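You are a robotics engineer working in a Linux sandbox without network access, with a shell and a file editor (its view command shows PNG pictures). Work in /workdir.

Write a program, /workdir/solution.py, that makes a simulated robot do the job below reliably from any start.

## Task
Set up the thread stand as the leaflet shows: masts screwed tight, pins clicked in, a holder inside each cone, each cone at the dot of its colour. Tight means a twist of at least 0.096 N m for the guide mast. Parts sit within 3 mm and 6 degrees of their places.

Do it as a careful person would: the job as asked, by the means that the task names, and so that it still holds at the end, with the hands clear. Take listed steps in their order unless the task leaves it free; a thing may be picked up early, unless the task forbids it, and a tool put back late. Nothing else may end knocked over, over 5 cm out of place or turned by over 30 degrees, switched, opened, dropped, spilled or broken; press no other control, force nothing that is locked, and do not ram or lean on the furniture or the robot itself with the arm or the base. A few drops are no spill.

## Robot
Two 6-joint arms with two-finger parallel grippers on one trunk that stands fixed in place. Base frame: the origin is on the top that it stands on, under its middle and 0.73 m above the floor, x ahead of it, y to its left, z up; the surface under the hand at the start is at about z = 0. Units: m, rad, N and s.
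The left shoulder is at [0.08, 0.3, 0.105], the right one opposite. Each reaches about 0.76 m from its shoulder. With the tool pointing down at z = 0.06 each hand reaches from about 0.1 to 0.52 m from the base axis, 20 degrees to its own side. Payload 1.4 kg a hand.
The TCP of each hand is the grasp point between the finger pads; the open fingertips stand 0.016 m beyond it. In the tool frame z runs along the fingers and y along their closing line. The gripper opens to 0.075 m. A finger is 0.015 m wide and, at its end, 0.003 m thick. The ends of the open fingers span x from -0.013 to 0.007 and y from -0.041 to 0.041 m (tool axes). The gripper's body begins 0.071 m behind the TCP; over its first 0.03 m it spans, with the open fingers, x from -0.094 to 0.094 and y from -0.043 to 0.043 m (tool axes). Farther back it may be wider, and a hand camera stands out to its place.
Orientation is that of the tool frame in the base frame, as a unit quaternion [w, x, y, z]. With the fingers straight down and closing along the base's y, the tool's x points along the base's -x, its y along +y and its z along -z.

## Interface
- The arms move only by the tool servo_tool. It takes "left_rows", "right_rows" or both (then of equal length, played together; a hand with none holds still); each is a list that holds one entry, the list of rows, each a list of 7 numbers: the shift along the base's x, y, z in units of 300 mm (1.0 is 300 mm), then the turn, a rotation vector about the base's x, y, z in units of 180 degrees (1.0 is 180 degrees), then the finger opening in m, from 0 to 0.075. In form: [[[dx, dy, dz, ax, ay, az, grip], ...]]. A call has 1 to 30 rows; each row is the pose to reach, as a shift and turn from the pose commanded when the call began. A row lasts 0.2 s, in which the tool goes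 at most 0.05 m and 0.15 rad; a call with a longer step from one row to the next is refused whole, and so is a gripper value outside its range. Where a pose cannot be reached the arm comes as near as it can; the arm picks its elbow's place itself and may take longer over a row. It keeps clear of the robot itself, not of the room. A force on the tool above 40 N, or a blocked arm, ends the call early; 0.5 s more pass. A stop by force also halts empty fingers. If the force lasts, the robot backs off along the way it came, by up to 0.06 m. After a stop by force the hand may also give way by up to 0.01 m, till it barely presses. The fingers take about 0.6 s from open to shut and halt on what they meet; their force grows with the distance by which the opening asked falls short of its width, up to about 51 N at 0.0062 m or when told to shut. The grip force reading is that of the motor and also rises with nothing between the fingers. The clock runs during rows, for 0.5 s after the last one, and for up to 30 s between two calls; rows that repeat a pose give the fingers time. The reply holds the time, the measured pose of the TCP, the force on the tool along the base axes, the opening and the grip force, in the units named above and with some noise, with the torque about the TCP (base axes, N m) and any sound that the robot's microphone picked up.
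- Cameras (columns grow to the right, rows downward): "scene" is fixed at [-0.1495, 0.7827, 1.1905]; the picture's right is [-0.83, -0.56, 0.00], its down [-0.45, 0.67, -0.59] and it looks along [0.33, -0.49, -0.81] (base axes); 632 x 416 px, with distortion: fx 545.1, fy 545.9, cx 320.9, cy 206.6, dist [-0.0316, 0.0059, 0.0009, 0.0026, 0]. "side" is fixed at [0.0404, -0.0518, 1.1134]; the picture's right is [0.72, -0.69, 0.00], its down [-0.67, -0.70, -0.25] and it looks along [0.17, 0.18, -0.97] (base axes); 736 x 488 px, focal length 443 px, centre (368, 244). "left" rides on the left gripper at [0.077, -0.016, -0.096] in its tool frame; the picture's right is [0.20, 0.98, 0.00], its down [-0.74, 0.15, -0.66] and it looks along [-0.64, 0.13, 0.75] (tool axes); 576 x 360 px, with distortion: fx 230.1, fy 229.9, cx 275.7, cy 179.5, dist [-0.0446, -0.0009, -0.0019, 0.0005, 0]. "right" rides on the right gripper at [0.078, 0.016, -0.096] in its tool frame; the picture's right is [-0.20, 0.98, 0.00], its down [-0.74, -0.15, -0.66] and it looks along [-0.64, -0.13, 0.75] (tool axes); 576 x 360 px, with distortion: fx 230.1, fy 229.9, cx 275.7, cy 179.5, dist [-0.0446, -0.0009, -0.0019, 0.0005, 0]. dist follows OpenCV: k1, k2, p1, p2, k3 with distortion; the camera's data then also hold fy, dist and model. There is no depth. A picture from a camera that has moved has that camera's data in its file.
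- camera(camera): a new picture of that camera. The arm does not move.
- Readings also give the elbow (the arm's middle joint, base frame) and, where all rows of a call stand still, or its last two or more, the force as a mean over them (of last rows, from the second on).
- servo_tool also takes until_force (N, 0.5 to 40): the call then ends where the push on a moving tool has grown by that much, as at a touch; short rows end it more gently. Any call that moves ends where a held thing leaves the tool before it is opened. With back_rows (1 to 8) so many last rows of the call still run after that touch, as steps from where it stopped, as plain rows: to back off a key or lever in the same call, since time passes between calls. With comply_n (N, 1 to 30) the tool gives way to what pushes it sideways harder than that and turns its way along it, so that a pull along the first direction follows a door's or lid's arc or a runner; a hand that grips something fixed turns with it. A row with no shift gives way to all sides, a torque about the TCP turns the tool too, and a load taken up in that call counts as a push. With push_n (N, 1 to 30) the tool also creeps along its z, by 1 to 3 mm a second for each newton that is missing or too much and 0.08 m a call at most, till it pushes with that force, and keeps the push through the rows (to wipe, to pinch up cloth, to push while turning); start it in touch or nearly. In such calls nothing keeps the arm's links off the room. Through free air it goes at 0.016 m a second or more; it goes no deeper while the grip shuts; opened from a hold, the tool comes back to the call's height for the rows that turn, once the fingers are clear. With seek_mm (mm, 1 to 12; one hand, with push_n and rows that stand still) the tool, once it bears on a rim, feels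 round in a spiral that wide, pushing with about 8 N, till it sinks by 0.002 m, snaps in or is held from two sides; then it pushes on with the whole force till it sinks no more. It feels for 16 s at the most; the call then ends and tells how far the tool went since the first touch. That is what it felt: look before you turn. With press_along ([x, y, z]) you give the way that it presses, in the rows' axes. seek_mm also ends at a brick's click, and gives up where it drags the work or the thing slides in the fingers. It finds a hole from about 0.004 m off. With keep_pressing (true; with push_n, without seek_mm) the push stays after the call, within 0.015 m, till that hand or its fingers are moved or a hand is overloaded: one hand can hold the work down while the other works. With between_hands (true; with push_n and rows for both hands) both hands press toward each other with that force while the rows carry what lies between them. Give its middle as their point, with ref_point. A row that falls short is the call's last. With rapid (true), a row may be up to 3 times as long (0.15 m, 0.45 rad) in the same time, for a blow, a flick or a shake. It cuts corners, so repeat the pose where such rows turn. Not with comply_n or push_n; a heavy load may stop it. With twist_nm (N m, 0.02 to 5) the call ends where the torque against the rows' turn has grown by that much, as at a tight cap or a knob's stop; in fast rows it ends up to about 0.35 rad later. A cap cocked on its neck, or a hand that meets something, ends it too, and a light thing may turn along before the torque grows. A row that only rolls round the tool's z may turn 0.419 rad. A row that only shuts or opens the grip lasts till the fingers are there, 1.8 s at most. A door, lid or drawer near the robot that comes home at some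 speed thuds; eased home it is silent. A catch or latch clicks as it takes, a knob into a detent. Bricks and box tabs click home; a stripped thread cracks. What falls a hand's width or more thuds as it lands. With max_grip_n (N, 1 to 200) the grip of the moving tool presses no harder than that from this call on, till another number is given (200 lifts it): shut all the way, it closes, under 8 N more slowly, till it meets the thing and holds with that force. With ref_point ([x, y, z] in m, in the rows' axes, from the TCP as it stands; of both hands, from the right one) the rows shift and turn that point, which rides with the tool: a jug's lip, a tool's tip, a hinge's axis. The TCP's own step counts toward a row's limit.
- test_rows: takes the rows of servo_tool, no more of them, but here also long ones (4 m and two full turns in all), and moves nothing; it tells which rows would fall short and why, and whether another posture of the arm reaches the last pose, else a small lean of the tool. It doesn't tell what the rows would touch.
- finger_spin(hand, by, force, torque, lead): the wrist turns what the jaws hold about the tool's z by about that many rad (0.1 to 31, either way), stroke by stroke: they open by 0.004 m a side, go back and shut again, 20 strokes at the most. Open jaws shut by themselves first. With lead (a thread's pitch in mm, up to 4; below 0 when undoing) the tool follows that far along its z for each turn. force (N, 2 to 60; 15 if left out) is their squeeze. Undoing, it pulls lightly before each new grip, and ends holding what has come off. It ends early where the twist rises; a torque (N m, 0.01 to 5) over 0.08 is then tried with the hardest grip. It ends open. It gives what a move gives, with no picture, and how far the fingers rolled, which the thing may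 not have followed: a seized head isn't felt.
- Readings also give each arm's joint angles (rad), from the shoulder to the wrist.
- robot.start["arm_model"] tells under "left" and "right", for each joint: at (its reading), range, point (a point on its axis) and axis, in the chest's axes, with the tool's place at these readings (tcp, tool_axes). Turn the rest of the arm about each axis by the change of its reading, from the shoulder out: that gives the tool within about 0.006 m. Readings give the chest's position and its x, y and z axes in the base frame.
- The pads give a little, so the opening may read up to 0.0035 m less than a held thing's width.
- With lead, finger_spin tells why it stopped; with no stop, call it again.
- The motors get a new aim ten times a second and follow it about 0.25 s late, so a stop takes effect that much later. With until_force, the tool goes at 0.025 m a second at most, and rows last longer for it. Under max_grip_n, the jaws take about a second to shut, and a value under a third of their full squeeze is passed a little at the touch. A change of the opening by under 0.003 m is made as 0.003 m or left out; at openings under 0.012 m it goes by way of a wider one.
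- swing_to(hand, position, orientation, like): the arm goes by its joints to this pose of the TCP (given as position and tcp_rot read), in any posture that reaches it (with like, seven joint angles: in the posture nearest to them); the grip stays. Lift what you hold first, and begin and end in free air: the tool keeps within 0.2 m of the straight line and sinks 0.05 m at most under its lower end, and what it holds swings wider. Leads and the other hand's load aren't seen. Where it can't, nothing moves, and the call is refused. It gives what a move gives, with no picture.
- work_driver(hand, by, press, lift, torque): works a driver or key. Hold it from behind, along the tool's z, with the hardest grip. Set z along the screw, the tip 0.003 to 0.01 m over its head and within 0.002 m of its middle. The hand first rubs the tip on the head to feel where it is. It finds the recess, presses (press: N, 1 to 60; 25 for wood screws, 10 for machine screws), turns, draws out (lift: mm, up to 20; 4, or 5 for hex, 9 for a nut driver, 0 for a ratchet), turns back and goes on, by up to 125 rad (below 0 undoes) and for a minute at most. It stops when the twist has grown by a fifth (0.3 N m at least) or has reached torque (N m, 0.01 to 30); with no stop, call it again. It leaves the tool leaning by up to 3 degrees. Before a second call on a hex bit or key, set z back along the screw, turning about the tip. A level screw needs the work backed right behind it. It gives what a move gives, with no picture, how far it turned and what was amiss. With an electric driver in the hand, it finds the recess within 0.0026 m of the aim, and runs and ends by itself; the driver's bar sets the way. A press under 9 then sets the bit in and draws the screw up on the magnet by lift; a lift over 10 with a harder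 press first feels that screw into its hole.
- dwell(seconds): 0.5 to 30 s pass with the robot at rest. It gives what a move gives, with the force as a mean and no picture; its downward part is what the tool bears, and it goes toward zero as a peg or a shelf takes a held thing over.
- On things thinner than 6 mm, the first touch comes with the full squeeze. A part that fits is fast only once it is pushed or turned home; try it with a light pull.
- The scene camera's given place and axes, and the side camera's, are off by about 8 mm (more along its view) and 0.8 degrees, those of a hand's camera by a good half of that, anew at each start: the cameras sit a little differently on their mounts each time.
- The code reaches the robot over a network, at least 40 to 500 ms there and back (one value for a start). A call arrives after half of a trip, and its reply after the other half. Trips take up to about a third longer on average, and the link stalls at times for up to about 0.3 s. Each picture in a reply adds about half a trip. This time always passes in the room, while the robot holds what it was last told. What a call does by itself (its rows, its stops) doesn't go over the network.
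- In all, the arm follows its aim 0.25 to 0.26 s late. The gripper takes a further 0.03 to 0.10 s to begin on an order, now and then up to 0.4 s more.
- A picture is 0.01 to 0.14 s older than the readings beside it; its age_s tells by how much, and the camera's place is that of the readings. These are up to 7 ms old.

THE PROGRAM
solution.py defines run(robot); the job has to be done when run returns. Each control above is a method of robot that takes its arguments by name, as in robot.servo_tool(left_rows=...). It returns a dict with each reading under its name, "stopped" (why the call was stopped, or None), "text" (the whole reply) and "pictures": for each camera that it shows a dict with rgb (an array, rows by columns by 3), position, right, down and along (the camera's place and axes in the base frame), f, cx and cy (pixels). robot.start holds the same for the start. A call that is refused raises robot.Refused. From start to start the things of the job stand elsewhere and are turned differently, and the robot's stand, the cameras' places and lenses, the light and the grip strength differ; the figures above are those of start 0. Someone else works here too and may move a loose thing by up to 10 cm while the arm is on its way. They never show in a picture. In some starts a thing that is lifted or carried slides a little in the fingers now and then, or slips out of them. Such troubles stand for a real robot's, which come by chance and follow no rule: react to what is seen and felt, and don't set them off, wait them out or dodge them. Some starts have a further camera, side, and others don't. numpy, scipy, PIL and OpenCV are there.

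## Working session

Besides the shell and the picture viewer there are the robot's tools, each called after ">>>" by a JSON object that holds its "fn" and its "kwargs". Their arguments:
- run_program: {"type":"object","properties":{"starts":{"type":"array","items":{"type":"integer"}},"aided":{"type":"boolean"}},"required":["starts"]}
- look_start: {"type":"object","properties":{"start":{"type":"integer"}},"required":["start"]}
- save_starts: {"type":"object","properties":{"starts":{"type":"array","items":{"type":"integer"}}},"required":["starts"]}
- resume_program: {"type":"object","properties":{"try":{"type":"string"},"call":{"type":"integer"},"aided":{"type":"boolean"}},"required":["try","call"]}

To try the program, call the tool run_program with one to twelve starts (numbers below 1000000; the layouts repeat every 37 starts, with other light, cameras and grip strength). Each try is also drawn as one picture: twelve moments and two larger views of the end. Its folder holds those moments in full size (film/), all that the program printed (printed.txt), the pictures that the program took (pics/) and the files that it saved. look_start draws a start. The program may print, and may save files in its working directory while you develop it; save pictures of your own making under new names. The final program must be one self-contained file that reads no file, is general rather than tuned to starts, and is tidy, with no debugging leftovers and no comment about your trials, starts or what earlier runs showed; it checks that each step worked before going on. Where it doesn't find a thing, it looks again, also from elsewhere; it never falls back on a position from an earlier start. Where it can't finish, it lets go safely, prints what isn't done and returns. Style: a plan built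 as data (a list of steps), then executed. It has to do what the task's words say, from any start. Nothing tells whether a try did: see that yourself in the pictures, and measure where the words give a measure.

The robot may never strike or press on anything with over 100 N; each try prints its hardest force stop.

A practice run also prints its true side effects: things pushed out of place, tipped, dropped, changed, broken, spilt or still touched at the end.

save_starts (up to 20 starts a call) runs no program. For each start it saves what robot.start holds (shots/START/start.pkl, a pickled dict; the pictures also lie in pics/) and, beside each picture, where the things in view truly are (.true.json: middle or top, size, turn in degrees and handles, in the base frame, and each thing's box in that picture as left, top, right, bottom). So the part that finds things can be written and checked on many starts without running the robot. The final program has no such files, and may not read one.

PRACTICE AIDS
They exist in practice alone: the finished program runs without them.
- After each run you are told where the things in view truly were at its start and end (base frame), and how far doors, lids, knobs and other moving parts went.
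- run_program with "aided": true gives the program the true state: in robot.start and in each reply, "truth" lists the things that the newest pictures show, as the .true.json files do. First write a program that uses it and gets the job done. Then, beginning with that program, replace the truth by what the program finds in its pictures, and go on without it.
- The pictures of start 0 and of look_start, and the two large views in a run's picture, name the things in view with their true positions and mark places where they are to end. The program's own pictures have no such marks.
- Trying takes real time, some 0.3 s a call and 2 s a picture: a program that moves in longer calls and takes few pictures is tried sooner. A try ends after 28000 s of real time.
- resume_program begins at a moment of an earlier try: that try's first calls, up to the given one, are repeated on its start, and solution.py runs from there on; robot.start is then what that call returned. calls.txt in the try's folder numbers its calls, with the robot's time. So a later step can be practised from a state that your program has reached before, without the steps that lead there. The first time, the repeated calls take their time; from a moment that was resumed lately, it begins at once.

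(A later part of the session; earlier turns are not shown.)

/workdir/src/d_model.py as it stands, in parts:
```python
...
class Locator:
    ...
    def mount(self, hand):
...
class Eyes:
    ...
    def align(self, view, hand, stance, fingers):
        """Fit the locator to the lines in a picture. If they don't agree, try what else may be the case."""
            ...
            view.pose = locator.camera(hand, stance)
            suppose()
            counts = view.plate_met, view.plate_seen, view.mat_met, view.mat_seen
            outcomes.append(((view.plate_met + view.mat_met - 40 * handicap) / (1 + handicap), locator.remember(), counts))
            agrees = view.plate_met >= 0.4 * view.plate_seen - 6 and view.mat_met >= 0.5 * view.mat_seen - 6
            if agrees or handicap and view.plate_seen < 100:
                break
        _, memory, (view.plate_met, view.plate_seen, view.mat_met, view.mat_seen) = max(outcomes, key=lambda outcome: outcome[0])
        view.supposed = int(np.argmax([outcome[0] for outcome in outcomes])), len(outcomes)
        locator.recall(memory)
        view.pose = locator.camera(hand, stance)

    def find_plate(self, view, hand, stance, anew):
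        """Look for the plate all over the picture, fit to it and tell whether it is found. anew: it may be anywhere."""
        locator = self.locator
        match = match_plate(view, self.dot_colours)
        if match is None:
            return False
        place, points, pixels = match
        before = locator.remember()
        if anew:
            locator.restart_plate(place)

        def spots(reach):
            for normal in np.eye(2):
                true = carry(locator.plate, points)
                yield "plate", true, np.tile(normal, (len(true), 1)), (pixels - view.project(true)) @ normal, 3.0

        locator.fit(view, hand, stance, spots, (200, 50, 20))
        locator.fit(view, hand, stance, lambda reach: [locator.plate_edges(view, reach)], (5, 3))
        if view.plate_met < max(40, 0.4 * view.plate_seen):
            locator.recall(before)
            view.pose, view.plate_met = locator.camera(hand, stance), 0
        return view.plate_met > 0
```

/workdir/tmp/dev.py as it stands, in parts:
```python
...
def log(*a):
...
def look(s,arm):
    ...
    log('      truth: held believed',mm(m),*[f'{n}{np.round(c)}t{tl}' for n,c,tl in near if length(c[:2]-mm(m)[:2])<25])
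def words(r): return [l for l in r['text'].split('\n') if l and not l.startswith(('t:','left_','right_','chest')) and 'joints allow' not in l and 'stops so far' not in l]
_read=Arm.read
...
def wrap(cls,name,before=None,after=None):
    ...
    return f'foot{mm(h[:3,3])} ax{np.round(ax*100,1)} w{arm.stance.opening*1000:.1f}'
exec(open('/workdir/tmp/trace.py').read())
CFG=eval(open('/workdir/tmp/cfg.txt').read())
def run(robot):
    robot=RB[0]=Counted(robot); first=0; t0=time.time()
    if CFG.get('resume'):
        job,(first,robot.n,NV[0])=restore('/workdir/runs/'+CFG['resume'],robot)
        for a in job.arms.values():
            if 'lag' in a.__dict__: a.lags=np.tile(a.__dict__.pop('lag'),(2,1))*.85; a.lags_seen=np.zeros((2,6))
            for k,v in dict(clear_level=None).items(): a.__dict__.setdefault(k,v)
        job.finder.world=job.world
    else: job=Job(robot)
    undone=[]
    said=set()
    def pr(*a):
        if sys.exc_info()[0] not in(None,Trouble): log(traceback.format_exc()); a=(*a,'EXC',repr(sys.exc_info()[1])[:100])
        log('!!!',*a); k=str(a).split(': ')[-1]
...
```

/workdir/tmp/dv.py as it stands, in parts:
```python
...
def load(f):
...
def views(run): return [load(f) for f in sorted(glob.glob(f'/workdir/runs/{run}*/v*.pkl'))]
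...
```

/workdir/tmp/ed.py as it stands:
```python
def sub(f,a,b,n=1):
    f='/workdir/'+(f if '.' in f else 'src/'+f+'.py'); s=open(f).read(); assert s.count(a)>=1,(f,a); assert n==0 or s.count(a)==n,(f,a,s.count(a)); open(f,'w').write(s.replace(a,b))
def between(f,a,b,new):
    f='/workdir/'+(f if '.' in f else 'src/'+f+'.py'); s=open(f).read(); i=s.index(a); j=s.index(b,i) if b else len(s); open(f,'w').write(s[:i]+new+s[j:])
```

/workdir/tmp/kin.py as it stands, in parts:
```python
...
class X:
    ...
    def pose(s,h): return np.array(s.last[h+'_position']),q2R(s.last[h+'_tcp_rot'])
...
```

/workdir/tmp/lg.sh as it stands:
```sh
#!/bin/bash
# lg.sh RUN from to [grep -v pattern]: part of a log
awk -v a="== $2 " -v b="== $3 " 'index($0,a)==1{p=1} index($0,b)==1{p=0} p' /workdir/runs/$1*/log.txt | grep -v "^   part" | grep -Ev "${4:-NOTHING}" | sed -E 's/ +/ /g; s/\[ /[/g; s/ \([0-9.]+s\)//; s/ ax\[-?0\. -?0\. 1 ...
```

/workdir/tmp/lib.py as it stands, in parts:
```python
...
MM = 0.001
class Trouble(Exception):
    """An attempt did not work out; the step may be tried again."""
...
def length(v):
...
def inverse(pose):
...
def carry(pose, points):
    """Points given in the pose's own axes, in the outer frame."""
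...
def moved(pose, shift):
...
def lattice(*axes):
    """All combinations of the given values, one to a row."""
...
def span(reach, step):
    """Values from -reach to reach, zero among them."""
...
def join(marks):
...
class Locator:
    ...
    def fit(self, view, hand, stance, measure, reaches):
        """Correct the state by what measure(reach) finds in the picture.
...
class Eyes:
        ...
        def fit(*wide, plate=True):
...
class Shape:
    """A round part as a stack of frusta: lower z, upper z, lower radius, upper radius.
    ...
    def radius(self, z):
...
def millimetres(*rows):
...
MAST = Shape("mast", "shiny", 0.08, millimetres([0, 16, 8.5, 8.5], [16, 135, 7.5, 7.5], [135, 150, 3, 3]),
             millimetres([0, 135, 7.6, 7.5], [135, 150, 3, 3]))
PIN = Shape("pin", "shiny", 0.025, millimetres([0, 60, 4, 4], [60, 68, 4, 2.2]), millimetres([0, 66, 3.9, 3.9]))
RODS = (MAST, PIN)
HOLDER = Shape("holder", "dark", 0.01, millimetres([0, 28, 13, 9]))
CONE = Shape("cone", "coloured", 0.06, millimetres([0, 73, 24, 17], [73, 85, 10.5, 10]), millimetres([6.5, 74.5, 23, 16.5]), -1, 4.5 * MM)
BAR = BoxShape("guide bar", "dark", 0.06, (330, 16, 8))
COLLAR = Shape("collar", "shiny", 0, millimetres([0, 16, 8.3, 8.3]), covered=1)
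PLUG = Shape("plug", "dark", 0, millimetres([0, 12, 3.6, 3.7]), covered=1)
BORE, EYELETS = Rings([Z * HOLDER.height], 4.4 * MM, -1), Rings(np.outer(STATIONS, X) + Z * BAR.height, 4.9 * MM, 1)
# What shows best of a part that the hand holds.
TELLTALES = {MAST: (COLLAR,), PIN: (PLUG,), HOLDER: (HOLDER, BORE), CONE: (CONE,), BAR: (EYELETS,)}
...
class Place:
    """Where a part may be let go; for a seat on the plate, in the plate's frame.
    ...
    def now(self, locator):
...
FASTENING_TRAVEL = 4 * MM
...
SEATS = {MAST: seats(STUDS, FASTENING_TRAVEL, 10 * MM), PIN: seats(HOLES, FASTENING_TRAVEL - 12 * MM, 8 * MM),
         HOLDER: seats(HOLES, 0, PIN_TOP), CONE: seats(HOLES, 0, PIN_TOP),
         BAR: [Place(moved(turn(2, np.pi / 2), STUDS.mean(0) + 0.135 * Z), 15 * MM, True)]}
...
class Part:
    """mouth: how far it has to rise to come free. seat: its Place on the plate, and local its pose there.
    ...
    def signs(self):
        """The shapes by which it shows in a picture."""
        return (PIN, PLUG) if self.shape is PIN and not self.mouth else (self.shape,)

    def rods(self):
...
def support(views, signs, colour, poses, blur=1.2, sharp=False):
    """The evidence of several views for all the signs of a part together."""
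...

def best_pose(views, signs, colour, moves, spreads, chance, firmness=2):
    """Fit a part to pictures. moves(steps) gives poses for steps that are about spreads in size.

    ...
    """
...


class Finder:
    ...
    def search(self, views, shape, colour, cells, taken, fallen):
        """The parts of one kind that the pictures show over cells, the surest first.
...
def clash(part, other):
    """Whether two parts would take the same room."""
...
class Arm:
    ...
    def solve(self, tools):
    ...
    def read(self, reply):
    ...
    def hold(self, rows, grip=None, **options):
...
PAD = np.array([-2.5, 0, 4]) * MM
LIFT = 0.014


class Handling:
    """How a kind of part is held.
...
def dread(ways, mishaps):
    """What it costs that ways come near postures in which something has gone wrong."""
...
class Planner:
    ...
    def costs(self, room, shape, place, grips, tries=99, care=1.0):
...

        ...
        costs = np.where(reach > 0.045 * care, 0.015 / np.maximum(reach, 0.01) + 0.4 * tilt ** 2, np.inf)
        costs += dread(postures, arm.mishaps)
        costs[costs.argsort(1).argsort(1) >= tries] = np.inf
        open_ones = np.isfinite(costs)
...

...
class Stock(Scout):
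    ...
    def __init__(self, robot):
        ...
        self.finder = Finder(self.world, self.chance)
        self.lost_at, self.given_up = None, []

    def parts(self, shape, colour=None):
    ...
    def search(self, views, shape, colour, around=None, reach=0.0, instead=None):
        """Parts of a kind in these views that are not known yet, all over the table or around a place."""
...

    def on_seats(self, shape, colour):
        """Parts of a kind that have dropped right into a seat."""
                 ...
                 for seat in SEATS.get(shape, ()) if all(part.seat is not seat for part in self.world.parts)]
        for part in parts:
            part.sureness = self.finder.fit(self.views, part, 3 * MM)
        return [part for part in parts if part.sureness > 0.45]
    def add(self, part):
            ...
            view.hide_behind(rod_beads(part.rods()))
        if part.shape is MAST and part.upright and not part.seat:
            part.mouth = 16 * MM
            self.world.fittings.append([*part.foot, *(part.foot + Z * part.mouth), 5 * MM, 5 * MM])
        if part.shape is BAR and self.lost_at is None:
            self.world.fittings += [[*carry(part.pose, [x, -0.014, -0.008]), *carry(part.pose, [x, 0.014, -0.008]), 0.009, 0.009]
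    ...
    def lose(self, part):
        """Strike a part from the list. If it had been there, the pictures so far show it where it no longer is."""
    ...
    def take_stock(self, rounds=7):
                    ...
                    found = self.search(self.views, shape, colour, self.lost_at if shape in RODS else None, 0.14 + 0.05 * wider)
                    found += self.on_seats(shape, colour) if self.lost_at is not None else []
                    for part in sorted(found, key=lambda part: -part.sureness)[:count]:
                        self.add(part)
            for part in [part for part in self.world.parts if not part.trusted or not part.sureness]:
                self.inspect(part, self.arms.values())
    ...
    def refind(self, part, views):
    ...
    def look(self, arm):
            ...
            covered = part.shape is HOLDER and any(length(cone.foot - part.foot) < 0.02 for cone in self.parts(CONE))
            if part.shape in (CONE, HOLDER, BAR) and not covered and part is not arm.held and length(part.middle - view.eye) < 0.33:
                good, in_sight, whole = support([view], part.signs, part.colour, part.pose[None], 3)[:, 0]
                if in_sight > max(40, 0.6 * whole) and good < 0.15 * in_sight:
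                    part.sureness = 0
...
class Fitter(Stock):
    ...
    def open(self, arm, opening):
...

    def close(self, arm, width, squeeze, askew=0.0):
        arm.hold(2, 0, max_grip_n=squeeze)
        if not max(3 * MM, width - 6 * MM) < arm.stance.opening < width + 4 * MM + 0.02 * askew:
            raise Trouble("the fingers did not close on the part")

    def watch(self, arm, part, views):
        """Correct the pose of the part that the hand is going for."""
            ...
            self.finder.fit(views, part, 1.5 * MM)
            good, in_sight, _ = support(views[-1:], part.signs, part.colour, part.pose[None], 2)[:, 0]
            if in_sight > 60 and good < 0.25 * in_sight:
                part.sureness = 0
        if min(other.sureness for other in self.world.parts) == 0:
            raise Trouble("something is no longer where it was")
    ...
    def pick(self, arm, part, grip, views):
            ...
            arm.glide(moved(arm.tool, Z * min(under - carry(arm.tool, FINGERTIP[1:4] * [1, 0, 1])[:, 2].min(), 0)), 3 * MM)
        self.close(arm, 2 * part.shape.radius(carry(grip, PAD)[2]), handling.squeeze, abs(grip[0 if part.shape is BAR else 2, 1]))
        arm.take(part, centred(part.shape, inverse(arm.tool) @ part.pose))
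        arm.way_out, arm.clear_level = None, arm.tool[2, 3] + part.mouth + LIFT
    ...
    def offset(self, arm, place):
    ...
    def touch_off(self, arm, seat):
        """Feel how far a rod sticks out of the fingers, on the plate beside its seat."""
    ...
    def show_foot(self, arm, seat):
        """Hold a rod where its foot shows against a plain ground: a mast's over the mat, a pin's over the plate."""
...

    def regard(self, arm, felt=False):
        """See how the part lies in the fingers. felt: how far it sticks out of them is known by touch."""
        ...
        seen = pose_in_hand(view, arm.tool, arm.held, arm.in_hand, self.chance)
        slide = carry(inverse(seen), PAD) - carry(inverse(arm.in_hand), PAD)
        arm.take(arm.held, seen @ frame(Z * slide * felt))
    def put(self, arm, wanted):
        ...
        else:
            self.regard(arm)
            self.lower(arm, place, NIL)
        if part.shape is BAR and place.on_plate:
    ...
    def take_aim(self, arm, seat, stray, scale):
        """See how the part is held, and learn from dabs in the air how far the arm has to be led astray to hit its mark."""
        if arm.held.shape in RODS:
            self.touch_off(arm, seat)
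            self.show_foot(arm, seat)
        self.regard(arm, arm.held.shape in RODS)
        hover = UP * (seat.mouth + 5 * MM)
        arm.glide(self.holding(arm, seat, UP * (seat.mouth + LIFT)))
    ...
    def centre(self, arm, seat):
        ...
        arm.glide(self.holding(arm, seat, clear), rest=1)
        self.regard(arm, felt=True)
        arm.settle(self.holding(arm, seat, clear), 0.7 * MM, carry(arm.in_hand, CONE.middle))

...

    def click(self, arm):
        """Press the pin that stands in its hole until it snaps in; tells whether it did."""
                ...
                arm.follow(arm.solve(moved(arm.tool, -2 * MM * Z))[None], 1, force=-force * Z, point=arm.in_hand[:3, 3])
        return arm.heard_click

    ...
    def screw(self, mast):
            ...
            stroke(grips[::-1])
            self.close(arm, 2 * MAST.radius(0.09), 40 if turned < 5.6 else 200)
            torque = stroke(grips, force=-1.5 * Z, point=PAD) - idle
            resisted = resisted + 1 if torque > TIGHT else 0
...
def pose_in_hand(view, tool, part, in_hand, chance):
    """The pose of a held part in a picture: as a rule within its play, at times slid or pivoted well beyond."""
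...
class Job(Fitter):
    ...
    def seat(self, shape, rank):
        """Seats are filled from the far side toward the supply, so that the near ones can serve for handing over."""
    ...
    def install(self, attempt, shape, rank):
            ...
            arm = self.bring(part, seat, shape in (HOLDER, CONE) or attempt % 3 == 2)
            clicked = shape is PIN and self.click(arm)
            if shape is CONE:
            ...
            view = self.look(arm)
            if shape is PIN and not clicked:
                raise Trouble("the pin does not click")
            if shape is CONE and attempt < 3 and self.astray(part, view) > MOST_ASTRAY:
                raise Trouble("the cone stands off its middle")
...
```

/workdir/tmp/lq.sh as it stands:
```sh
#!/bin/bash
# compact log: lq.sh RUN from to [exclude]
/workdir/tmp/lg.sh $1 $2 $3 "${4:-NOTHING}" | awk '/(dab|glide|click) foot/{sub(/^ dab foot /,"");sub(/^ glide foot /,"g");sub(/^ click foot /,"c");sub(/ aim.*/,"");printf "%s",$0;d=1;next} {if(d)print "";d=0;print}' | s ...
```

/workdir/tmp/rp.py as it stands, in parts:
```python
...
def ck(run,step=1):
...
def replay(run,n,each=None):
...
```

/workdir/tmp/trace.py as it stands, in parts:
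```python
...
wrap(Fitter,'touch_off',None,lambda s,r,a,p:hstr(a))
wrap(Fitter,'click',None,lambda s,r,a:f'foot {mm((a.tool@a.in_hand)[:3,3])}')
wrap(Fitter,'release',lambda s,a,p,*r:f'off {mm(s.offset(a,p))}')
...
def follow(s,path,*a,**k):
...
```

```bash
cd /workdir && cat > tmp/p_.py <<'E'
from ed import *
sub('d_model','''        view.supposed = int(np.argmax([outcome[0] for outcome in outcomes])), len(outcomes)
''','')
sub('e_parts','''PLUG = Shape("plug", "dark", 0, millimetres([0, 12, 3.6, 3.7]), covered=1)
''','''PLUG = Shape("plug", "dark", 0, millimetres([0, 12, 3.6, 3.7]), covered=1)
SHANK = Shape("shank", "shiny", 0, millimetres([12, 64, 3.9, 3.9]))
''')
sub('e_parts','''        return (PIN, PLUG) if self.shape is PIN and not self.mouth else (self.shape,)
''','''        return (self.shape,) if self.shape is not PIN else (SHANK,) if self.mouth else (PIN, PLUG)
''')
sub('e_parts','''def best_pose(''','''def missing(view, part, least):
    """Whether a picture has a part's place in plain sight, and bears out less than this share of it even roughly."""
    shifts = lattice(*[span(3 * MM, 1.5 * MM)] * 3)
    good, in_sight, whole = support([view], part.signs, part.colour, moved(part.pose, shifts), 3)
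    return np.median(in_sight) > max(40, 0.6 * np.median(whole)) and (good < least * np.maximum(in_sight, 40)).all()


def best_pose(''')
sub('h_grasp','''        costs += dread(postures, arm.mishaps)
''','''        costs += dread(postures, arm.mishaps) + 12 * (shape in RODS and place.on_plate) * np.maximum(tilt - STEEPEST_ON_ROD, 0)
''')
sub('h_grasp','''LIFT = 0.014
''','''LIFT = 0.014
# A hand that leans more than this sees the plate too flat to tell well where the foot of a rod is.
STEEPEST_ON_ROD = 0.7
''')
between('j_stock','''            if part.shape in (CONE, HOLDER, BAR) and not covered''','''        return view''','''            if part.shape in (CONE, HOLDER, BAR) and not covered and part is not arm.held and length(part.middle - view.eye) < 0.33:
                part.sureness *= not missing(view, part, 0.22)
''')
between('j_stock','''    def on_seats(''','''        for part in parts:
            part.sureness = self.finder''','''    def in_sockets(self, shape, colour):
        """Parts of a kind that have dropped right into a seat, or back into the place where they were kept."""
        parts = [Part(shape, seat.now(self.locator), colour, seat.mouth, seat, seat.pose) for seat in SEATS.get(shape, ())]
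        parts += [Part(shape, socket.pose, colour, socket.mouth) for kind, socket in self.sockets if kind is shape]
        parts = [part for part in parts if not any(clash(part, other) for other in self.parts(shape))]
''')
sub('j_stock','''self.on_seats(shape, colour) if self.lost_at is not None else []
                    for part in sorted(found, key=lambda part: -part.sureness)[:count]:
                        self.add(part)
''','''self.in_sockets(shape, colour) if self.lost_at is not None else []
                    for part in sorted(found, key=lambda part: -part.sureness)[:count]:
                        if not any(clash(part, other) for other in self.parts(shape)):
                            self.add(part)
''')
sub('j_stock','''        self.lost_at, self.given_up = None, []
''','''        self.lost_at, self.given_up, self.sockets = None, [], []
''')
sub('j_stock','''        if part.shape is MAST and part.upright and not part.seat:
            part.mouth = 16 * MM
            self.world.fittings.append([*part.foot, *(part.foot + Z * part.mouth), 5 * MM, 5 * MM])
''','''        if part.shape is MAST and part.upright and not part.mouth:
            part.mouth = 16 * MM
            self.world.fittings.append([*part.foot, *(part.foot + Z * part.mouth), 5 * MM, 5 * MM])
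        if part.mouth and not part.seat:
            self.sockets.append((part.shape, Place(part.pose, part.mouth)))
''')
between('k_skills','''    def close(self, arm''','''    def watch(''','''    def close(self, arm, width, squeeze, askew=0.0):
        """Shut the fingers; tells whether they have met something of about this width."""
        arm.hold(2, 0, max_grip_n=squeeze)
        return max(3 * MM, width - 6 * MM) < arm.stance.opening < width + 4 * MM + 0.02 * askew

''')
sub('k_skills','''            good, in_sight, _ = support(views[-1:], part.signs, part.colour, part.pose[None], 2)[:, 0]
            if in_sight > 60 and good < 0.25 * in_sight:
                part.sureness = 0
''','''            part.sureness *= not missing(views[-1], part, 0.38)
''')
sub('k_skills','''        self.close(arm, 2 * part.shape.radius(carry(grip, PAD)[2]), handling.squeeze, abs(grip[0 if part.shape is BAR else 2, 1]))
''','''        width, askew = 2 * part.shape.radius(carry(grip, PAD)[2]), abs(grip[0 if part.shape is BAR else 2, 1])
        if not self.close(arm, width, handling.squeeze, askew):
            part.sureness = 0
            if part.seat and arm.stance.opening < 3 * MM:
                self.lose(part)
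            raise Trouble(f"the fingers did not close on the {part.shape.name}")
''')
sub('k_skills','''            self.close(arm, 2 * MAST.radius(0.09), 40 if turned < 5.6 else 200)
''','''            if not self.close(arm, 2 * MAST.radius(0.09), 40 if turned < 5.6 else 200):
                mast.sureness = 0
                raise Trouble("the fingers did not close on the mast")
''')
between('k_skills','''    def regard(self''','''        slide = carry(''','''    def regard(self, arm, view, felt=False):
        """Learn from a picture how the part lies in the fingers. felt: how far it sticks out of them is known by touch."""
        view = copy.copy(view)
        view.depth = view.depth_to_held
        seen = pose_in_hand(view, view.pose @ inverse(self.locator.mount(arm.hand)), arm.held, arm.in_hand, self.chance)
''')
sub('k_skills','''            self.regard(arm)
''','''            self.regard(arm, self.look(arm))
''',2)
sub('k_skills','''        self.regard(arm, felt=True)
''','''        self.regard(arm, self.look(arm), felt=True)
''')
sub('k_skills','''        if arm.held.shape in RODS:
            self.touch_off(arm, seat)
            self.show_foot(arm, seat)
        self.regard(arm, arm.held.shape in RODS)
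''','''        rod = arm.held.shape in RODS
        if rod:
            self.show_foot(arm, seat)
        view = self.look(arm)
        if rod:
            self.touch_off(arm, seat)
        self.regard(arm, view, felt=rod)
''')
between('k_skills','''    def click(self''','''        return arm.heard_click''','''    def click(self, arm, seat):
        """Press the pin that stands in its hole until it snaps in, or gives way without that; tells whether it snapped."""
        for force in (6, 10, 14, 18, 23, 28):
            if not arm.heard_click and self.offset(arm, seat)[2] > -FASTENING_TRAVEL - 5 * MM:
                arm.follow(arm.solve(moved(arm.tool, -2 * MM * Z))[None], 1, force=-force * Z, point=arm.in_hand[:3, 3])
''')
sub('l_job','self.click(arm)','self.click(arm, seat)')
sub('l_job','''            if shape is PIN and not clicked:
''','''            if shape is PIN and not clicked:
                part.sureness = 0
''')
sub('tmp/trace.py',"wrap(Fitter,'click',None,lambda s,r,a:","wrap(Fitter,'click',None,lambda s,r,a,p:")
sub('tmp/dev.py',"l.startswith(('t:','left_','right_','chest'))","l.startswith(('t:','left_','right_','chest','head pan'))")
sub('tmp/dev.py',"            for k,v in dict(clear_level=None).items(): a.__dict__.setdefault(k,v)\n","            for k,v in dict(clear_level=None).items(): a.__dict__.setdefault(k,v)\n        job.__dict__.setdefault('sockets',[])\n")
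E
cd tmp && python3 p_.py && cd .. && ./build.sh tmp/dev.py && grep -n "\.close(\|regard(" src/*.py && cat tmp/par.sh; sed -n 1,60p tmp/dry.py | cut -c1-200; tmp/lq.sh 039_start215 9 10 'touch_off' | cut -c1-330 | head -70
```

```text
src/k_skills.py:57:        if not self.close(arm, width, handling.squeeze, askew):
src/k_skills.py:112:    def regard(self, arm, view, felt=False):
src/k_skills.py:130:            self.regard(arm, self.look(arm))
src/k_skills.py:133:            self.regard(arm, self.look(arm))
src/k_skills.py:171:        self.regard(arm, view, felt=rod)
src/k_skills.py:218:        self.regard(arm, self.look(arm), felt=True)
src/k_skills.py:280:            if not self.close(arm, 2 * MAST.radius(0.09), 40 if turned < 5.6 else 200):
#!/bin/bash
export OMP_NUM_THREADS=1 OPENBLAS_NUM_THREADS=1
A=(); B=(); i=0; for n in "$@"; do if ((i++%2)); then A+=($n); else B+=($n); fi; done
python3 /workdir/tmp/dry2.py ${A[@]} > /tmp/d0.txt 2>&1 & python3 /workdir/tmp/dry2.py ${B[@]} > /tmp/d1.txt 2>&1; wait; cat /tmp/d0.txt /tmp/d1.txt | python3 /workdir/tmp/short.py
# kinematic dry run of solution.py on true layouts: python3 dry.py start...
import sys,os,pickle,runpy,numpy as np,time
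sys.path.insert(0,'/workdir/tmp'); import lay
from scipy.spatial.transform import Rotation
os.makedirs('/tmp/dry',exist_ok=True); os.chdir('/tmp/dry')
G=runpy.run_path('/workdir/tmp/lib.py'); G=G['run'].__globals__
class R:
    class Refused(Exception): pass
    def __init__(s,n):
        s.st=pickle.load(open(f'/workdir/shots/{n}/start.pkl','rb')); s.T={h:G['read_pose'](s.st,h) for h in('left','right')}; s.g={h:.075 for h in s.T}; s.t=0; s.n=0; s.start=s.reply()
    def reply(s):
        r=dict(s.st,stopped=None,text='t:',t=s.t); s.n+=1
        for h,T in s.T.items():
            x=Rotation.from_matrix(T[:3,:3]).as_quat(); r[h+'_position']=T[:3,3].tolist(); r[h+'_tcp_rot']=[x[3],*x[:3]]; r[h+'_grip_width']=s.g[h]
        return r
    def servo_tool(s,**k):
        for h in s.T:
            if h+'_rows' in k: r=np.array(k[h+'_rows'][0]); s.T[h]=G['nudge'](s.T[h],r[-1,:6]*([.3]*3+[np.pi]*3)); s.g[h]=r[-1,6]; s.t+=.2*len(r)+.7
        return s.reply()
    def swing_to(s,hand,position,orientation,like): return s.reply()
    def test_rows(s,**k):
        (key,rows),=k.items(); h=key[:-5]; r=np.array(rows[0]); assert len(r)<=30; s.n+=1; s.tests=getattr(s,'tests',0)+1
        Q=G['posture'](h,G['nudge'](s.T[h],r[:,:6]*([.3]*3+[np.pi]*3))); a=type('A',(),dict(hand=h,counted=staticmethod(lambda q:q)))
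        return dict(text="the arm would meet the robot's body" if G['Room'](a,None,.075).own_gaps(Q).min()<-.002 else 'ok')
    def dwell(s,**k): return s.reply()
    def camera(s,camera): return dict(pictures=s.st['pictures'])
def take_in(s,view,hand,stance,*a):
    lo=s.locator; p=L['plate']; b=L['bar'][0]; lo.state[lo.at['plate']]=[*p['centre'][:2],np.radians(p['yaw']+90)]
    lo.mat=G['level_pose'](*b['centre'][:2],np.radians(b['yaw']+90),.009)@G['frame']([-.06,0,0]); s.whites[hand]=np.ones(3)
    view.pose=lo.camera(hand,stance); view.plate_seen=view.plate_met=view.mat_seen=view.mat_met=0; return True
G['Eyes'].take_in=take_in; G['Locator'].centre_mat=lambda *a:0; G['FRICTION_LAG']*=1e-3
for n in sys.argv[1:]:
    L=lay.layout(int(n)); t=time.time(); r=R(int(n)); G['run'](r); print('start',n,'calls',r.n,'t',round(r.t),'cpu',round(time.time()-t))
== 9 put a holder on its pin (2 of 5) call 419 t1082 real 1951 cpu 32 mem 328
 may_follow -> r True own 12
 first_leg -> right lean -103 at [-7.9 1.3 13.3] skew 0.24 FETCH
 [420 t1082] inspect holder[180.4 -344.7 13. ] ax[-99. -3. -14.] s0.58
 v63 r t1098 [165 -258 229] plate 55/64 mat 179/184 
 v64 r t1104 [150 -435 223] plate 17/17 mat 239/263 
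 refind -> True holder[179.1 -344.8 13. ] ax[-99. 2. -14.] s0.58
 inspect -> 2 holder[179.1 -344.8 13. ] ax[-99. 2. -14.] s1.00
 may_follow -> r True own 15
 first_leg -> right lean -106 at [-8.5 1.1 12.9] skew 0.35 FETCH
 v65 r t1110 [100 -377 164] plate 53/79 mat 106/114 
 watch -> holder[179.1 -344.3 13. ] ax[-99. -2. -14.] s1.00
 may_follow -> r True own 17
 [429 t1110] pick right holder[179.1 -344.3 13. ] ax[-99. -2. -14.] s1.00
 v66 r t1113 [99 -374 125] plate 32/62 mat 73/81 
 watch -> holder[178.8 -344.5 13. ] ax[-99. -3. -14.] s1.00
 settle -> 1.1
 close -> w 22.6 of 22.3
 pick -> foot[-17.1 0. 6.9] ax[96. 0.8 28.1] w22.6
 [434 t1119] put right
 place_for -> OTHER [273.9 -471.2 25. ] ax[70. 70. -14.]
 [436 t1128] regard foot[-17.1 0. 6.9] ax[96. 0.8 28.1] w22.6
 v67 r t1128 [344 -429 153] plate 0/0 mat 124/128 
 truth: held believed [-17.8 -359.4 8.1] holder[-20. -361. 8.]t91
 regard -> foot[-20.7 -0.3 5.4] ax[95.9 0.3 28.3] w22.6
g[-24.8 -371.3 7.4]g[-25.4 -370.9 3. ]g[-25. -371.1 -2.2]g[-24.9 -371. -2.3]
 put -> off [1. -1.3 -0.2] -0.2] [-0.2 -0.2 0. ]
 [441 t1136] release off [1. -1.3 -0.2]
 first_leg -> right lean 106 at [-6.7 0. 15.1] skew 0.00 to [278.8 -466.8 22. ] stop
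 [444 t1140] inspect holder[275.1 -472.4 25. ] ax[70. 70. -14.] s1.00
 v68 r t1152 [333 -445 224] plate 38/46 mat 133/138 
 v69 r t1161 [137 -440 172] plate 6/7 mat 177/208 
 refind -> True holder[275.6 -472.1 22. ] ax[69. 71. -14.] s1.00
 inspect -> 2 holder[275.6 -472.1 22. ] ax[69. 71. -14.] s1.00
 first_leg -> right lean 106 at [-6.7 0. 15.1] skew 0.00 to [104.2 -554.9 13. ] stop
 v70 r t1175 [205 -520 152] plate 56/62 mat 163/181 
 watch -> holder[276.7 -470.4 22. ] ax[72. 68. -14.] s1.00
 [451 t1175] pick right holder[276.7 -470.4 22. ] ax[72. 68. -14.] s1.00
 v71 r t1178 [209 -512 115] plate 68/101 mat 116/136 
 watch -> holder[276.9 -470.5 22. ] ax[72. 68. -14.] s1.00
 settle -> 1.5
 close -> w 22.9 of 21.7
 pick -> foot[12.7 0. 4.9] ax[-96.2 0. 27.1] w22.9
 [455 t1182] put right
 place_for -> wanted
 [457 t1193] regard foot[12.7 0. 4.9] ax[-96.2 0. 27.1] w22.9
 v72 r t1193 [184 -573 118] plate 0/0 mat 0/0 
 truth: held believed [-210.3 -449.6 -3.2] holder[-207. -450. -3.]t95
 regard -> foot[13. 0.1 5.5] ax[-96. -0.1 27.8] w22.9
g[-196.2 -451.3 -5.2]g[-196.1 -450.9 -10.6]g[-196.3 -450.1 -14.4]
 put -> off [0.8 -0.1 -0.3] -0.3] [-0.1 -0. 0.4]
 [461 t1198] release off [0.8 -0.1 -0.3]
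 first_leg -> right lean 66 at [-6.4 0. 19.8] skew 0.00 to [249.4 -506.9 13.8] stop
 [464 t1203] inspect holder[105. -554.9 13. ] ax[-99. 0. -14.] s1.00
 v73 r t1209 [164 -572 222] plate 0/0 mat 0/0 
 v74 r t1215 [28 -438 216] plate 0/0 mat 0/0 
 refind -> True holder[107.1 -554.9 13. ] ax[-99. -8. -14.] s1.00
 inspect -> 2 holder[107.1 -554.9 13. ] ax[-99. -8. -14.] s1.00
 first_leg -> right lean 66 at [-6.4 0. 19.8] skew 0.00 to [92.9 -550.4 4.8] stop
 v75 r t1225 [83 -576 176] plate 0/0 mat 9/10 
!!! put a holder on its pin (2 of 5): something is no longer where it was
 [470 t1225] inspect holder[61.4 -491.9 0. ] s0.00
 v76 r t1229 [112 -536 230] plate 0/0 mat 0/0 
 v77 r t1235 [14 -391 217] plate 0/0 mat 0/0 
 refind -> True holder[61.8 -494.2 0. ] s0.00
 inspect -> 2 holder[61.8 -494.2 0. ] s1.00
 first_leg -> right lean 0 at [0. 0. 20.] skew 0.00 to [279.5 -33.3 27. ] goal
 [474 t1235] inspect holder[247.5 -416.5 9. ] s0.67
 v78 r t1240 [266 -355 216] plate 0/0 mat 110/110 
 v79 r t1246 [109 -415 193] plate 10/10 mat 193/226 
```

```bash
cd /workdir && tmp/lq.sh 039_start215 9 10 'touch_off' | cut -c1-600 | sed -n '71,130p'
```

```text
 refind -> True holder[247.9 -418.1 9. ] s0.67
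 inspect -> 2 holder[247.9 -418.1 9. ] s1.00
 first_leg -> right lean 0 at [0. 0. 20.] skew 0.00 to [279.5 -33.3 27. ] goal
 v80 r t1251 [166 -423 162] plate 54/67 mat 141/150 
 watch -> holder[249.5 -417.3 9. ] s1.00
 [480 t1251] pick right holder[249.5 -417.3 9. ] s1.00
 v81 r t1254 [169 -422 130] plate 36/41 mat 110/118 
 watch -> holder[249.7 -417.4 9. ] s1.00
 settle -> 0.7
 close -> w 22.6 of 20.3
 pick -> foot[-1.2 0. 23.9] ax[-1.1 -0. -100. ] w22.6
 [487 t1262] put right
 place_for -> wanted
 [489 t1270] regard foot[-1.2 0. 23.9] ax[-1.1 -0. -100. ] w22.6
 v82 r t1270 [340 -93 214] plate 121/153 mat 148/154 
 truth: held believed [-15.1 62.3 80.7] holder[-14. 62. 81.]t1 pin[-12. 68. 22.]t0
 regard -> foot[-0.1 -0. 24.1] ax[-2.6 0.1 -100. ] w22.6
[-10.5 66.9 61.4][-11.6 68.5 61.2][-8.4 67.6 56.1][-10.4 68.2 56.2][-13.2 68.2 56.6][-11.6 66.5 56.2][-12.6 70.5 56.4]
 [499 t1301] regard foot[-0.1 -0. 24.1] ax[-2.6 0.1 -100. ] w22.6
 v83 r t1301 [340 -84 215] plate 121/158 mat 149/164 
 truth: held believed [-13.9 70.8 81.8] holder[-13. 71. 82.]t1 pin[-10. 68. 22.]t4
 regard -> foot[-0.3 -0.2 24.2] ax[-2.4 0.6 -100. ] w22.6
[-13.9 69.4 59.4][-11.6 68.1 61.7][-13.7 66.8 56.3][-14.5 69.1 56.1][-9.1 65.8 56.2][-9.8 68.2 56.1][-10.4 70.2 56.2][-14.5 71.1 56.1]
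 [510 t1335] regard foot[-0.3 -0.2 24.2] ax[-2.4 0.6 -100. ] w22.6
 v84 r t1335 [338 -84 217] plate 122/156 mat 148/159 
 truth: held believed [-15.8 70.5 83.5] holder[-16. 71. 83.]t1 pin[-11. 68. 22.]t4
 regard -> foot[-0.1 -0.1 24.3] ax[-2.6 0.4 -100. ] w22.6
[-12.7 68.8 61.4][-13.1 67.9 61.4][-11.2 67.4 59.5][-10.5 67.6 56.1][-10.9 64.8 56. ][-16.3 68.7 56.1][-13. 67.9 56.2][-6.2 65.8 55.9][-13.1 65.1 56.1][-12.5 71.9 56.1][-17.6 72. 56.3]
!!! put a holder on its pin (2 of 5): the holder does not find its seat
 [524 t1381] put right
 place_for -> OTHER [126.7 -74.1 0. ]
 [525 t1387] regard foot[-0.1 -0.1 24.3] ax[-2.6 0.4 -100. ] w22.6
 v85 r t1387 [71 -137 132] plate 65/80 mat 26/27 
 truth: held believed [-165.5 29.2 0.1] holder[-166. 29. 0.]t1
 regard -> foot[-1.6 -0.3 24.2] ax[1.8 0.8 -100. ] w22.6
g[-164.4 28.6 -18.3]g[-164.1 31.4 -22.8]g[-164.3 31. -26.5]g[-164.5 31. -26.5]
 put -> off [1. 1.1 0.5] 1.1 0.5] [0.1 0. 0.3]
 [530 t1394] release off [1. 1.1 0.5]
 first_leg -> right lean 0 at [0. 0. 20.] skew 0.00 to [279.6 -33.3 27. ] goal
 [533 t1399] inspect holder[127.7 -73.1 0. ] s1.00
 v86 r t1403 [85 -153 202] plate 106/137 mat 54/78 
 v87 r t1408 [-31 -74 174] plate 198/245 mat 71/90 
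 refind -> False holder[127.7 -73.1 0. ] s1.00
 v88 r t1413 [130 -34 242] plate 93/111 mat 135/150 
 refind -> True holder[127. -75. 0.] s1.00
 inspect -> 3 holder[127. -75. 0.] s1.00
 first_leg -> right lean 0 at [0. 0. 20.] skew 0.00 to [279.7 -33.4 27. ] goal
 v89 r t1419 [48 -102 151] plate 74/90 mat 52/53 
 watch -> holder[126.9 -75.6 0. ] s1.00
 [541 t1419] pick right holder[126.9 -75.6 0. ] s1.00
 v90 r t1422 [48 -101 119] plate 41/49 mat 25/27 
 watch -> holder[125.2 -75. 0. ] s1.00
 settle -> 1.3
 close -> w 23.1 of 20.3
 pick -> foot[-2.1 0. 22.8] ax[0.4 0. -100. ] w23.1
 [546 t1427] put right
 place_for -> wanted
 [547 t1431] regard foot[-2.1 0. 22.8] ax[0.4 0. -100. ] w23.1
 v91 r t1431 [218 19 217] plate 153/185 mat 178/191 
 truth: held believed [-11. 66.2 84.5] holder[-10. 65. 85.]t0 pin[-11. 68. 22.]t4
```

```bash
cd /workdir && ls runs/039_start215 | grep -v "^v[0-9]\|^ck"; cat tmp/sum.py; grep -ho "pin\[[^]]*\]t[0-9]*" runs/03[689]*/log.txt | grep " 2[0-4]\.\]" | sed 's/.*\]t//' | sort -n | uniq -c
```

```text
calls.txt
film
film.png
log.txt
pics
printed.txt
solution.py
# per step: time, calls, pecks
import sys,re,glob
for d in sorted(glob.glob(f'/workdir/runs/{sys.argv[1]}*/log.txt')):
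    out=[]; n=0; cur=None
    for l in open(d):
        if l.startswith('== '):
            if cur is not None: out.append(f'{cur}:{n}'+'!'*min(tr,9))
            cur=l.split()[1]; n=0; tr=0
        n+=' peck foot' in l or ' dab foot' in l
        if l.startswith('!!!') and 'goes on' not in l: tr+=1
    print(d.split('/')[-2],*out)
    173 0
     27 1
      8 3
      9 4
```

```bash
cd /workdir && cat > tmp/a_.py <<'E'
from rp import *
import lib
# re-test finding with the new white on the over-exposed camera
e,V=replay('039_start193',200)
fs=sorted(glob.glob('/workdir/runs/039_start193/v*.pkl'))
j=ck('039_start193',4); j.sockets=[]
V={i:load(fs[i]) for i in range(200,len(fs))}
e2={}
def each(i,v,e): e2[i]=v
e,_=replay('039_start193',400,each)
print(e.whites)
part=[p for p in j.world.parts if p.shape is PIN and p.lying][0]
for ids in((72,73),(82,83),(115,116)):
    p=copy.copy(part); j.world.parts[j.world.parts.index(part)]=p; ok=j.refind(p,[e2[i] for i in ids]); print(ids,ok,p.foot*1000,j.finder.fit([e2[i] for i in ids],p,MM)); j.world.parts[j.world.parts.index(p)]=part
L=open('/workdir/runs/039_start193/log.txt').read().split('\n')
n=0
for i,l in enumerate(L):
    m=re.search(r'\] inspect holder\[([^\]]*)\]',l)
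    if m and 'refind -> False' in ' '.join(L[i:i+5]) and n<8:
        ids=[int(k) for k in re.findall(r' v(\d+) ',' '.join(L[i:i+4]))][:2]; n+=1
        at=np.array(m[1].split(),float)*MM; p=min(j.parts(HOLDER),key=lambda p:length(p.foot-at))
        if length(p.foot-at)<.01 and max(ids)<400: print(ids,[e2[i].hand for i in ids],at*1000,j.refind(p,[e2[i] for i in ids]),j.finder.fit([e2[i] for i in ids],p,MM))
E
cd tmp; python3 a_.py 2>&1 | tail -15
```

```text
{'left': array([323.4, 295.7, 255. ]), 'right': array([248., 235., 208.])}
(72, 73) True [216.3 -71.6  13. ] 0.7964655917332358
(82, 83) True [215.5 -72.1  13. ] 0.7923641224365037
(115, 116) True [215.7 -71.7  13. ] 0.789667636291941
[24, 25] ['right', 'left'] [  77.2 -109.8    0. ] True 0.5386414669565611
[264, 265] ['left', 'left'] [302.8 -70.3   9. ] True 0.7143410983867712
[273, 274] ['left', 'left'] [301.7 -69.7   9. ] True 0.6585000327436042
[280, 281] ['left', 'left'] [ 227.7 -128.1    9. ] True 0.6783382135019579
[291, 292] ['left', 'left'] [  80.7 -110.8    0. ] True 0.60941712821599
[312, 313] ['left', 'left'] [ 184.8 -223.9    9.9] True 0.6977855821862644
```

```bash
cd /workdir
cat tmp/dry2.py | head -70 | cut -c1-220; cat tmp/short.py
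```

```text
# kinematic dry run of the whole job on true layouts: python3 dry2.py start...
import sys; args=sys.argv[1:]; sys.argv=sys.argv[:1]
exec(open('/workdir/tmp/dry.py').read()); globals().update({k:v for k,v in G.items() if k not in('R','run','__name__')})
def stock(s,rounds=0):
    if s.world.parts: return
    lo=s.locator; M=lo.mat; F=s.finder; s.eyes.dot_colours=np.arange(5)+1j
    s.add(Part(BAR,M@frame([.06,0,.008])@turn(2,np.pi/2),sureness=1)); s.add(Part(RACK,M@frame([.09,-.315,0])@turn(2,np.pi/2),WOOD,sureness=1))
    for y in(-.07,.07): s.add(Part(MAST,M@frame([.125,y,0]),sureness=1))
    perm=s.chance.permutation(5)
    for sh,name in((HOLDER,'holders'),(CONE,'cones')):
        for i,t in enumerate(L[name]):
            A=turn(2,np.pi if 0<t['tilt']<40 else np.random.default_rng(SEED).uniform(0,7))@turn(1,np.radians(t['tilt'])) if t['tilt'] else np.eye(4)
            s.add(Part(sh,F.rested(sh,np.array([t['centre']]),A[None])[0],s.eyes.dot_colours[perm[i]] if sh is CONE else None,sureness=1))
def survey(s):
    take_in(s.eyes,View(s.robot.st['pictures']['left']),'left',s.arms['left'].stance); s.eyes.whites['right']=np.ones(3); s.world.mat_known=True; s.world.leaflet_votes=np.where(abs(LEAFLET_LINE)<.21,1,-1); stock(s); s.li
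    for a in s.arms.values(): s.choose_rest(a)
G['STIFFNESS']=G['STIFFNESS']*1e3; Stock.survey=survey; Stock.get_bearings=lambda s:0; Stock.take_stock=stock; Stock.refind=lambda *a:True; Stock.look=lambda s,a: type('V',(),dict(pose=s.locator.camera(a.hand,a.stance),e
_to=Fitter.touch_off
def touch_off(s,arm,seat):
    h=arm.in_hand; _to(s,arm,seat); arm.take(arm.held,h)
Fitter.touch_off=touch_off
Fitter.watch=lambda *a:0; Fitter.astray=lambda *a:0; Fitter.regard=lambda *a,**k:0; Fitter.click=lambda *a:True
def close(s,arm,w,*q): arm.hold(1,w)
Fitter.close=close
_r=R.reply
def reply(s):
    r=_r(s); 
    for h in s.T: r[h+'_moment']=[0,0,1. if s.g[h]<.02 else 0]
    return r
R.reply=reply
_pick=Fitter.pick; OUT=[]
def pick(s,arm,part,grip,v):
    OUT.append(f"{part.shape.name[0].upper() if part.upright else part.shape.name[0]}{arm.hand[0]}{np.degrees(np.arctan2(-grip[2,0],-grip[2,2])):.0f}"+(f's{np.degrees(np.arcsin(grip[2,1])):.0f}' if abs(grip[2,1])>.001 el
Fitter.pick=pick
_rel=Fitter.release
def release(s,arm,place,*a): OUT[-1]+='' if place.on_plate and arm.held.shape is not PIN or a and a[0] else '~'; _rel(s,arm,place,*a)
Fitter.release=release; G['BEARING']=.002
def refind(s,p,v):
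    if p.lying: p.pose=s.finder.laid(p.shape,p.middle[None],np.arctan2(p.axis[1],p.axis[0]))[0]
    return True
Stock.refind=refind
_sc=Planner.screwing
def screwing(s,m):
    a,g,d=_sc(s,m); OUT.append(f"[{a.hand[0]}{np.degrees(np.arctan2(-g[0,2,0],-g[0,2,2])):.0f}/{len(g)-1}]"); return a,g,d
Planner.screwing=screwing
if os.environ.get('ODD'):
    _i=Job.install
    def install(s,attempt,shape,rank):
        if shape in(MAST,PIN) or shape is not BAR and rank<4:
            s.clear_hands(0); seat=s.seat(shape,rank); P=[p for p in s.parts(shape) if not p.fastened]; p=max(P,key=lambda p:p.axis[2]); odd=[q for q in P if q is not p]
            if shape is CONE:
                c=s.eyes.dot_colours[SEATS[CONE].index(seat)]; o=s.parts(CONE,c)[0]; o.colour,p.colour=p.colour,c
            p.seat=seat; p.local=seat.pose; p.pose=seat.now(s.locator); p.fastened=True; return
        if shape is not BAR: _i(s,attempt,shape,rank)
    for st in PLAN:
        if st.action is _i: st.action=install
for n in args:
    L=lay.layout(int(n)%37); SEED=int(n); t=time.time(); r=R(int(n)%37); OUT.clear(); G['print']=lambda *a: OUT.append('!'+a[0]) if 'set up' not in a[0] else 0
    G['PASSES']=1; G['run'](r); print(n,'calls',r.n,'cpu',round(time.time()-t),*OUT,flush=True)
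import sys,re
for l in sorted(sys.stdin,key=lambda l:int(l.split()[0]) if (l.split() or [""])[0].isdigit() else 99):
    l=re.sub(r'![^!:]*: ','!',l).replace('the ','').replace(' arm finds no free way','-noway').replace('no grasp brings','nograsp').replace(' to its seat','')
    l=re.sub(r'(![^!]*?)\1+',r'\1x',l); print(l.rstrip()[:300])
```

```bash
cd /workdir && sed -i 's/^def close(s,arm,w,\*q): arm.hold(1,w)/def close(s,arm,w,*q): arm.hold(1,w); return True/' tmp/dry2.py && time tmp/par.sh 8 26 0 20 21 34 3 15 2>&1 | tail -12
```

```text
0 calls 463 cpu 33 Mr18 [r0/18] Ml18 [l0/18] Pl40 Pr16 Pr8 Pr8 Pr0 Hl10 Hr20 Hr0 Hr0 Hr-32s3~ Hr10 cl92~ cl66 Cl18 Cl10 Cl10 Cl0 Gl16
3 calls 421 cpu 18 Mr18 [r0/18] Mr26 [r0/18] Pr0 Pr8 Pr16 Pr16 Pr32 Hr0 Hr-30 Hr0 Hr0 Hr0 Cr50 Cr18 Cr26 Cr18 Cr-15 Gr24
8 calls 450 cpu 20 Ml18 [l0/18] Ml18 [l0/18] Pl24~ Pl0 Pl32 Pl32 Pr32 Pr40 Hl0 Hl0 Hl0 Hl30 Hr-10 Cl10 Cl18 Cl10 Cl10 cl-78~ Cl10 Gr40
15 calls 483 cpu 48 Ml18 [l0/18] Mr26 [r0/18] Pr40 Pr16 Pr8 Pr8 Pr0 Hr38 hr-96s-8~ hr-106~ hr66~ Hl0 Hr0 Hr0 Hr10 Cl34 Cl18 Cl18 Cl10 cl-54 Gl24
20 calls 459 cpu 17 Ml18 [l0/18] Ml34 [r0/18] Pr16~ Pl0 Pr24 Pr16 Pr8 Pr0 Hl-20 Hl20 Hr20 Hr0 Hr-27s-6~ Hr0 Cl-15 Cl18 Cl18 Cl18 Cl18 Gl16
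21 calls 448 cpu 20 Mr18 [r0/18] Ml26 [l0/18] Pr40 Pr8 Pr0 Pr0 Pr0 Hr0~ Hl0 Hr10 Hr0 Hr0 Hr0 Cl50 Cl18 Cl18 Cl18 Cl18 Gr16
26 calls 462 cpu 17 Ml26 [l0/18] Ml18 [l0/18] Pr16~ Pl0 Pr32 Pr16 Pr8 Pr0 Hl0 Hl20 Hl20 Hr10 Hr0 Cl10 Cl18 cl-77s2~ cl-54 Cl18 Cl10 Gl16
34 calls 447 cpu 18 Mr18 [r0/12] Ml34 [l0/18] Pr0 Pr0 Pr0 Pr8 Pr0 Hr0 Hr-10 Hr0 Hr0 Hr0 Cl10~ Cr10 Cl34 Cl26 Cl26 Cl18 Gr16
real	1m40.707s
user	3m6.707s
sys	0m3.722s
```

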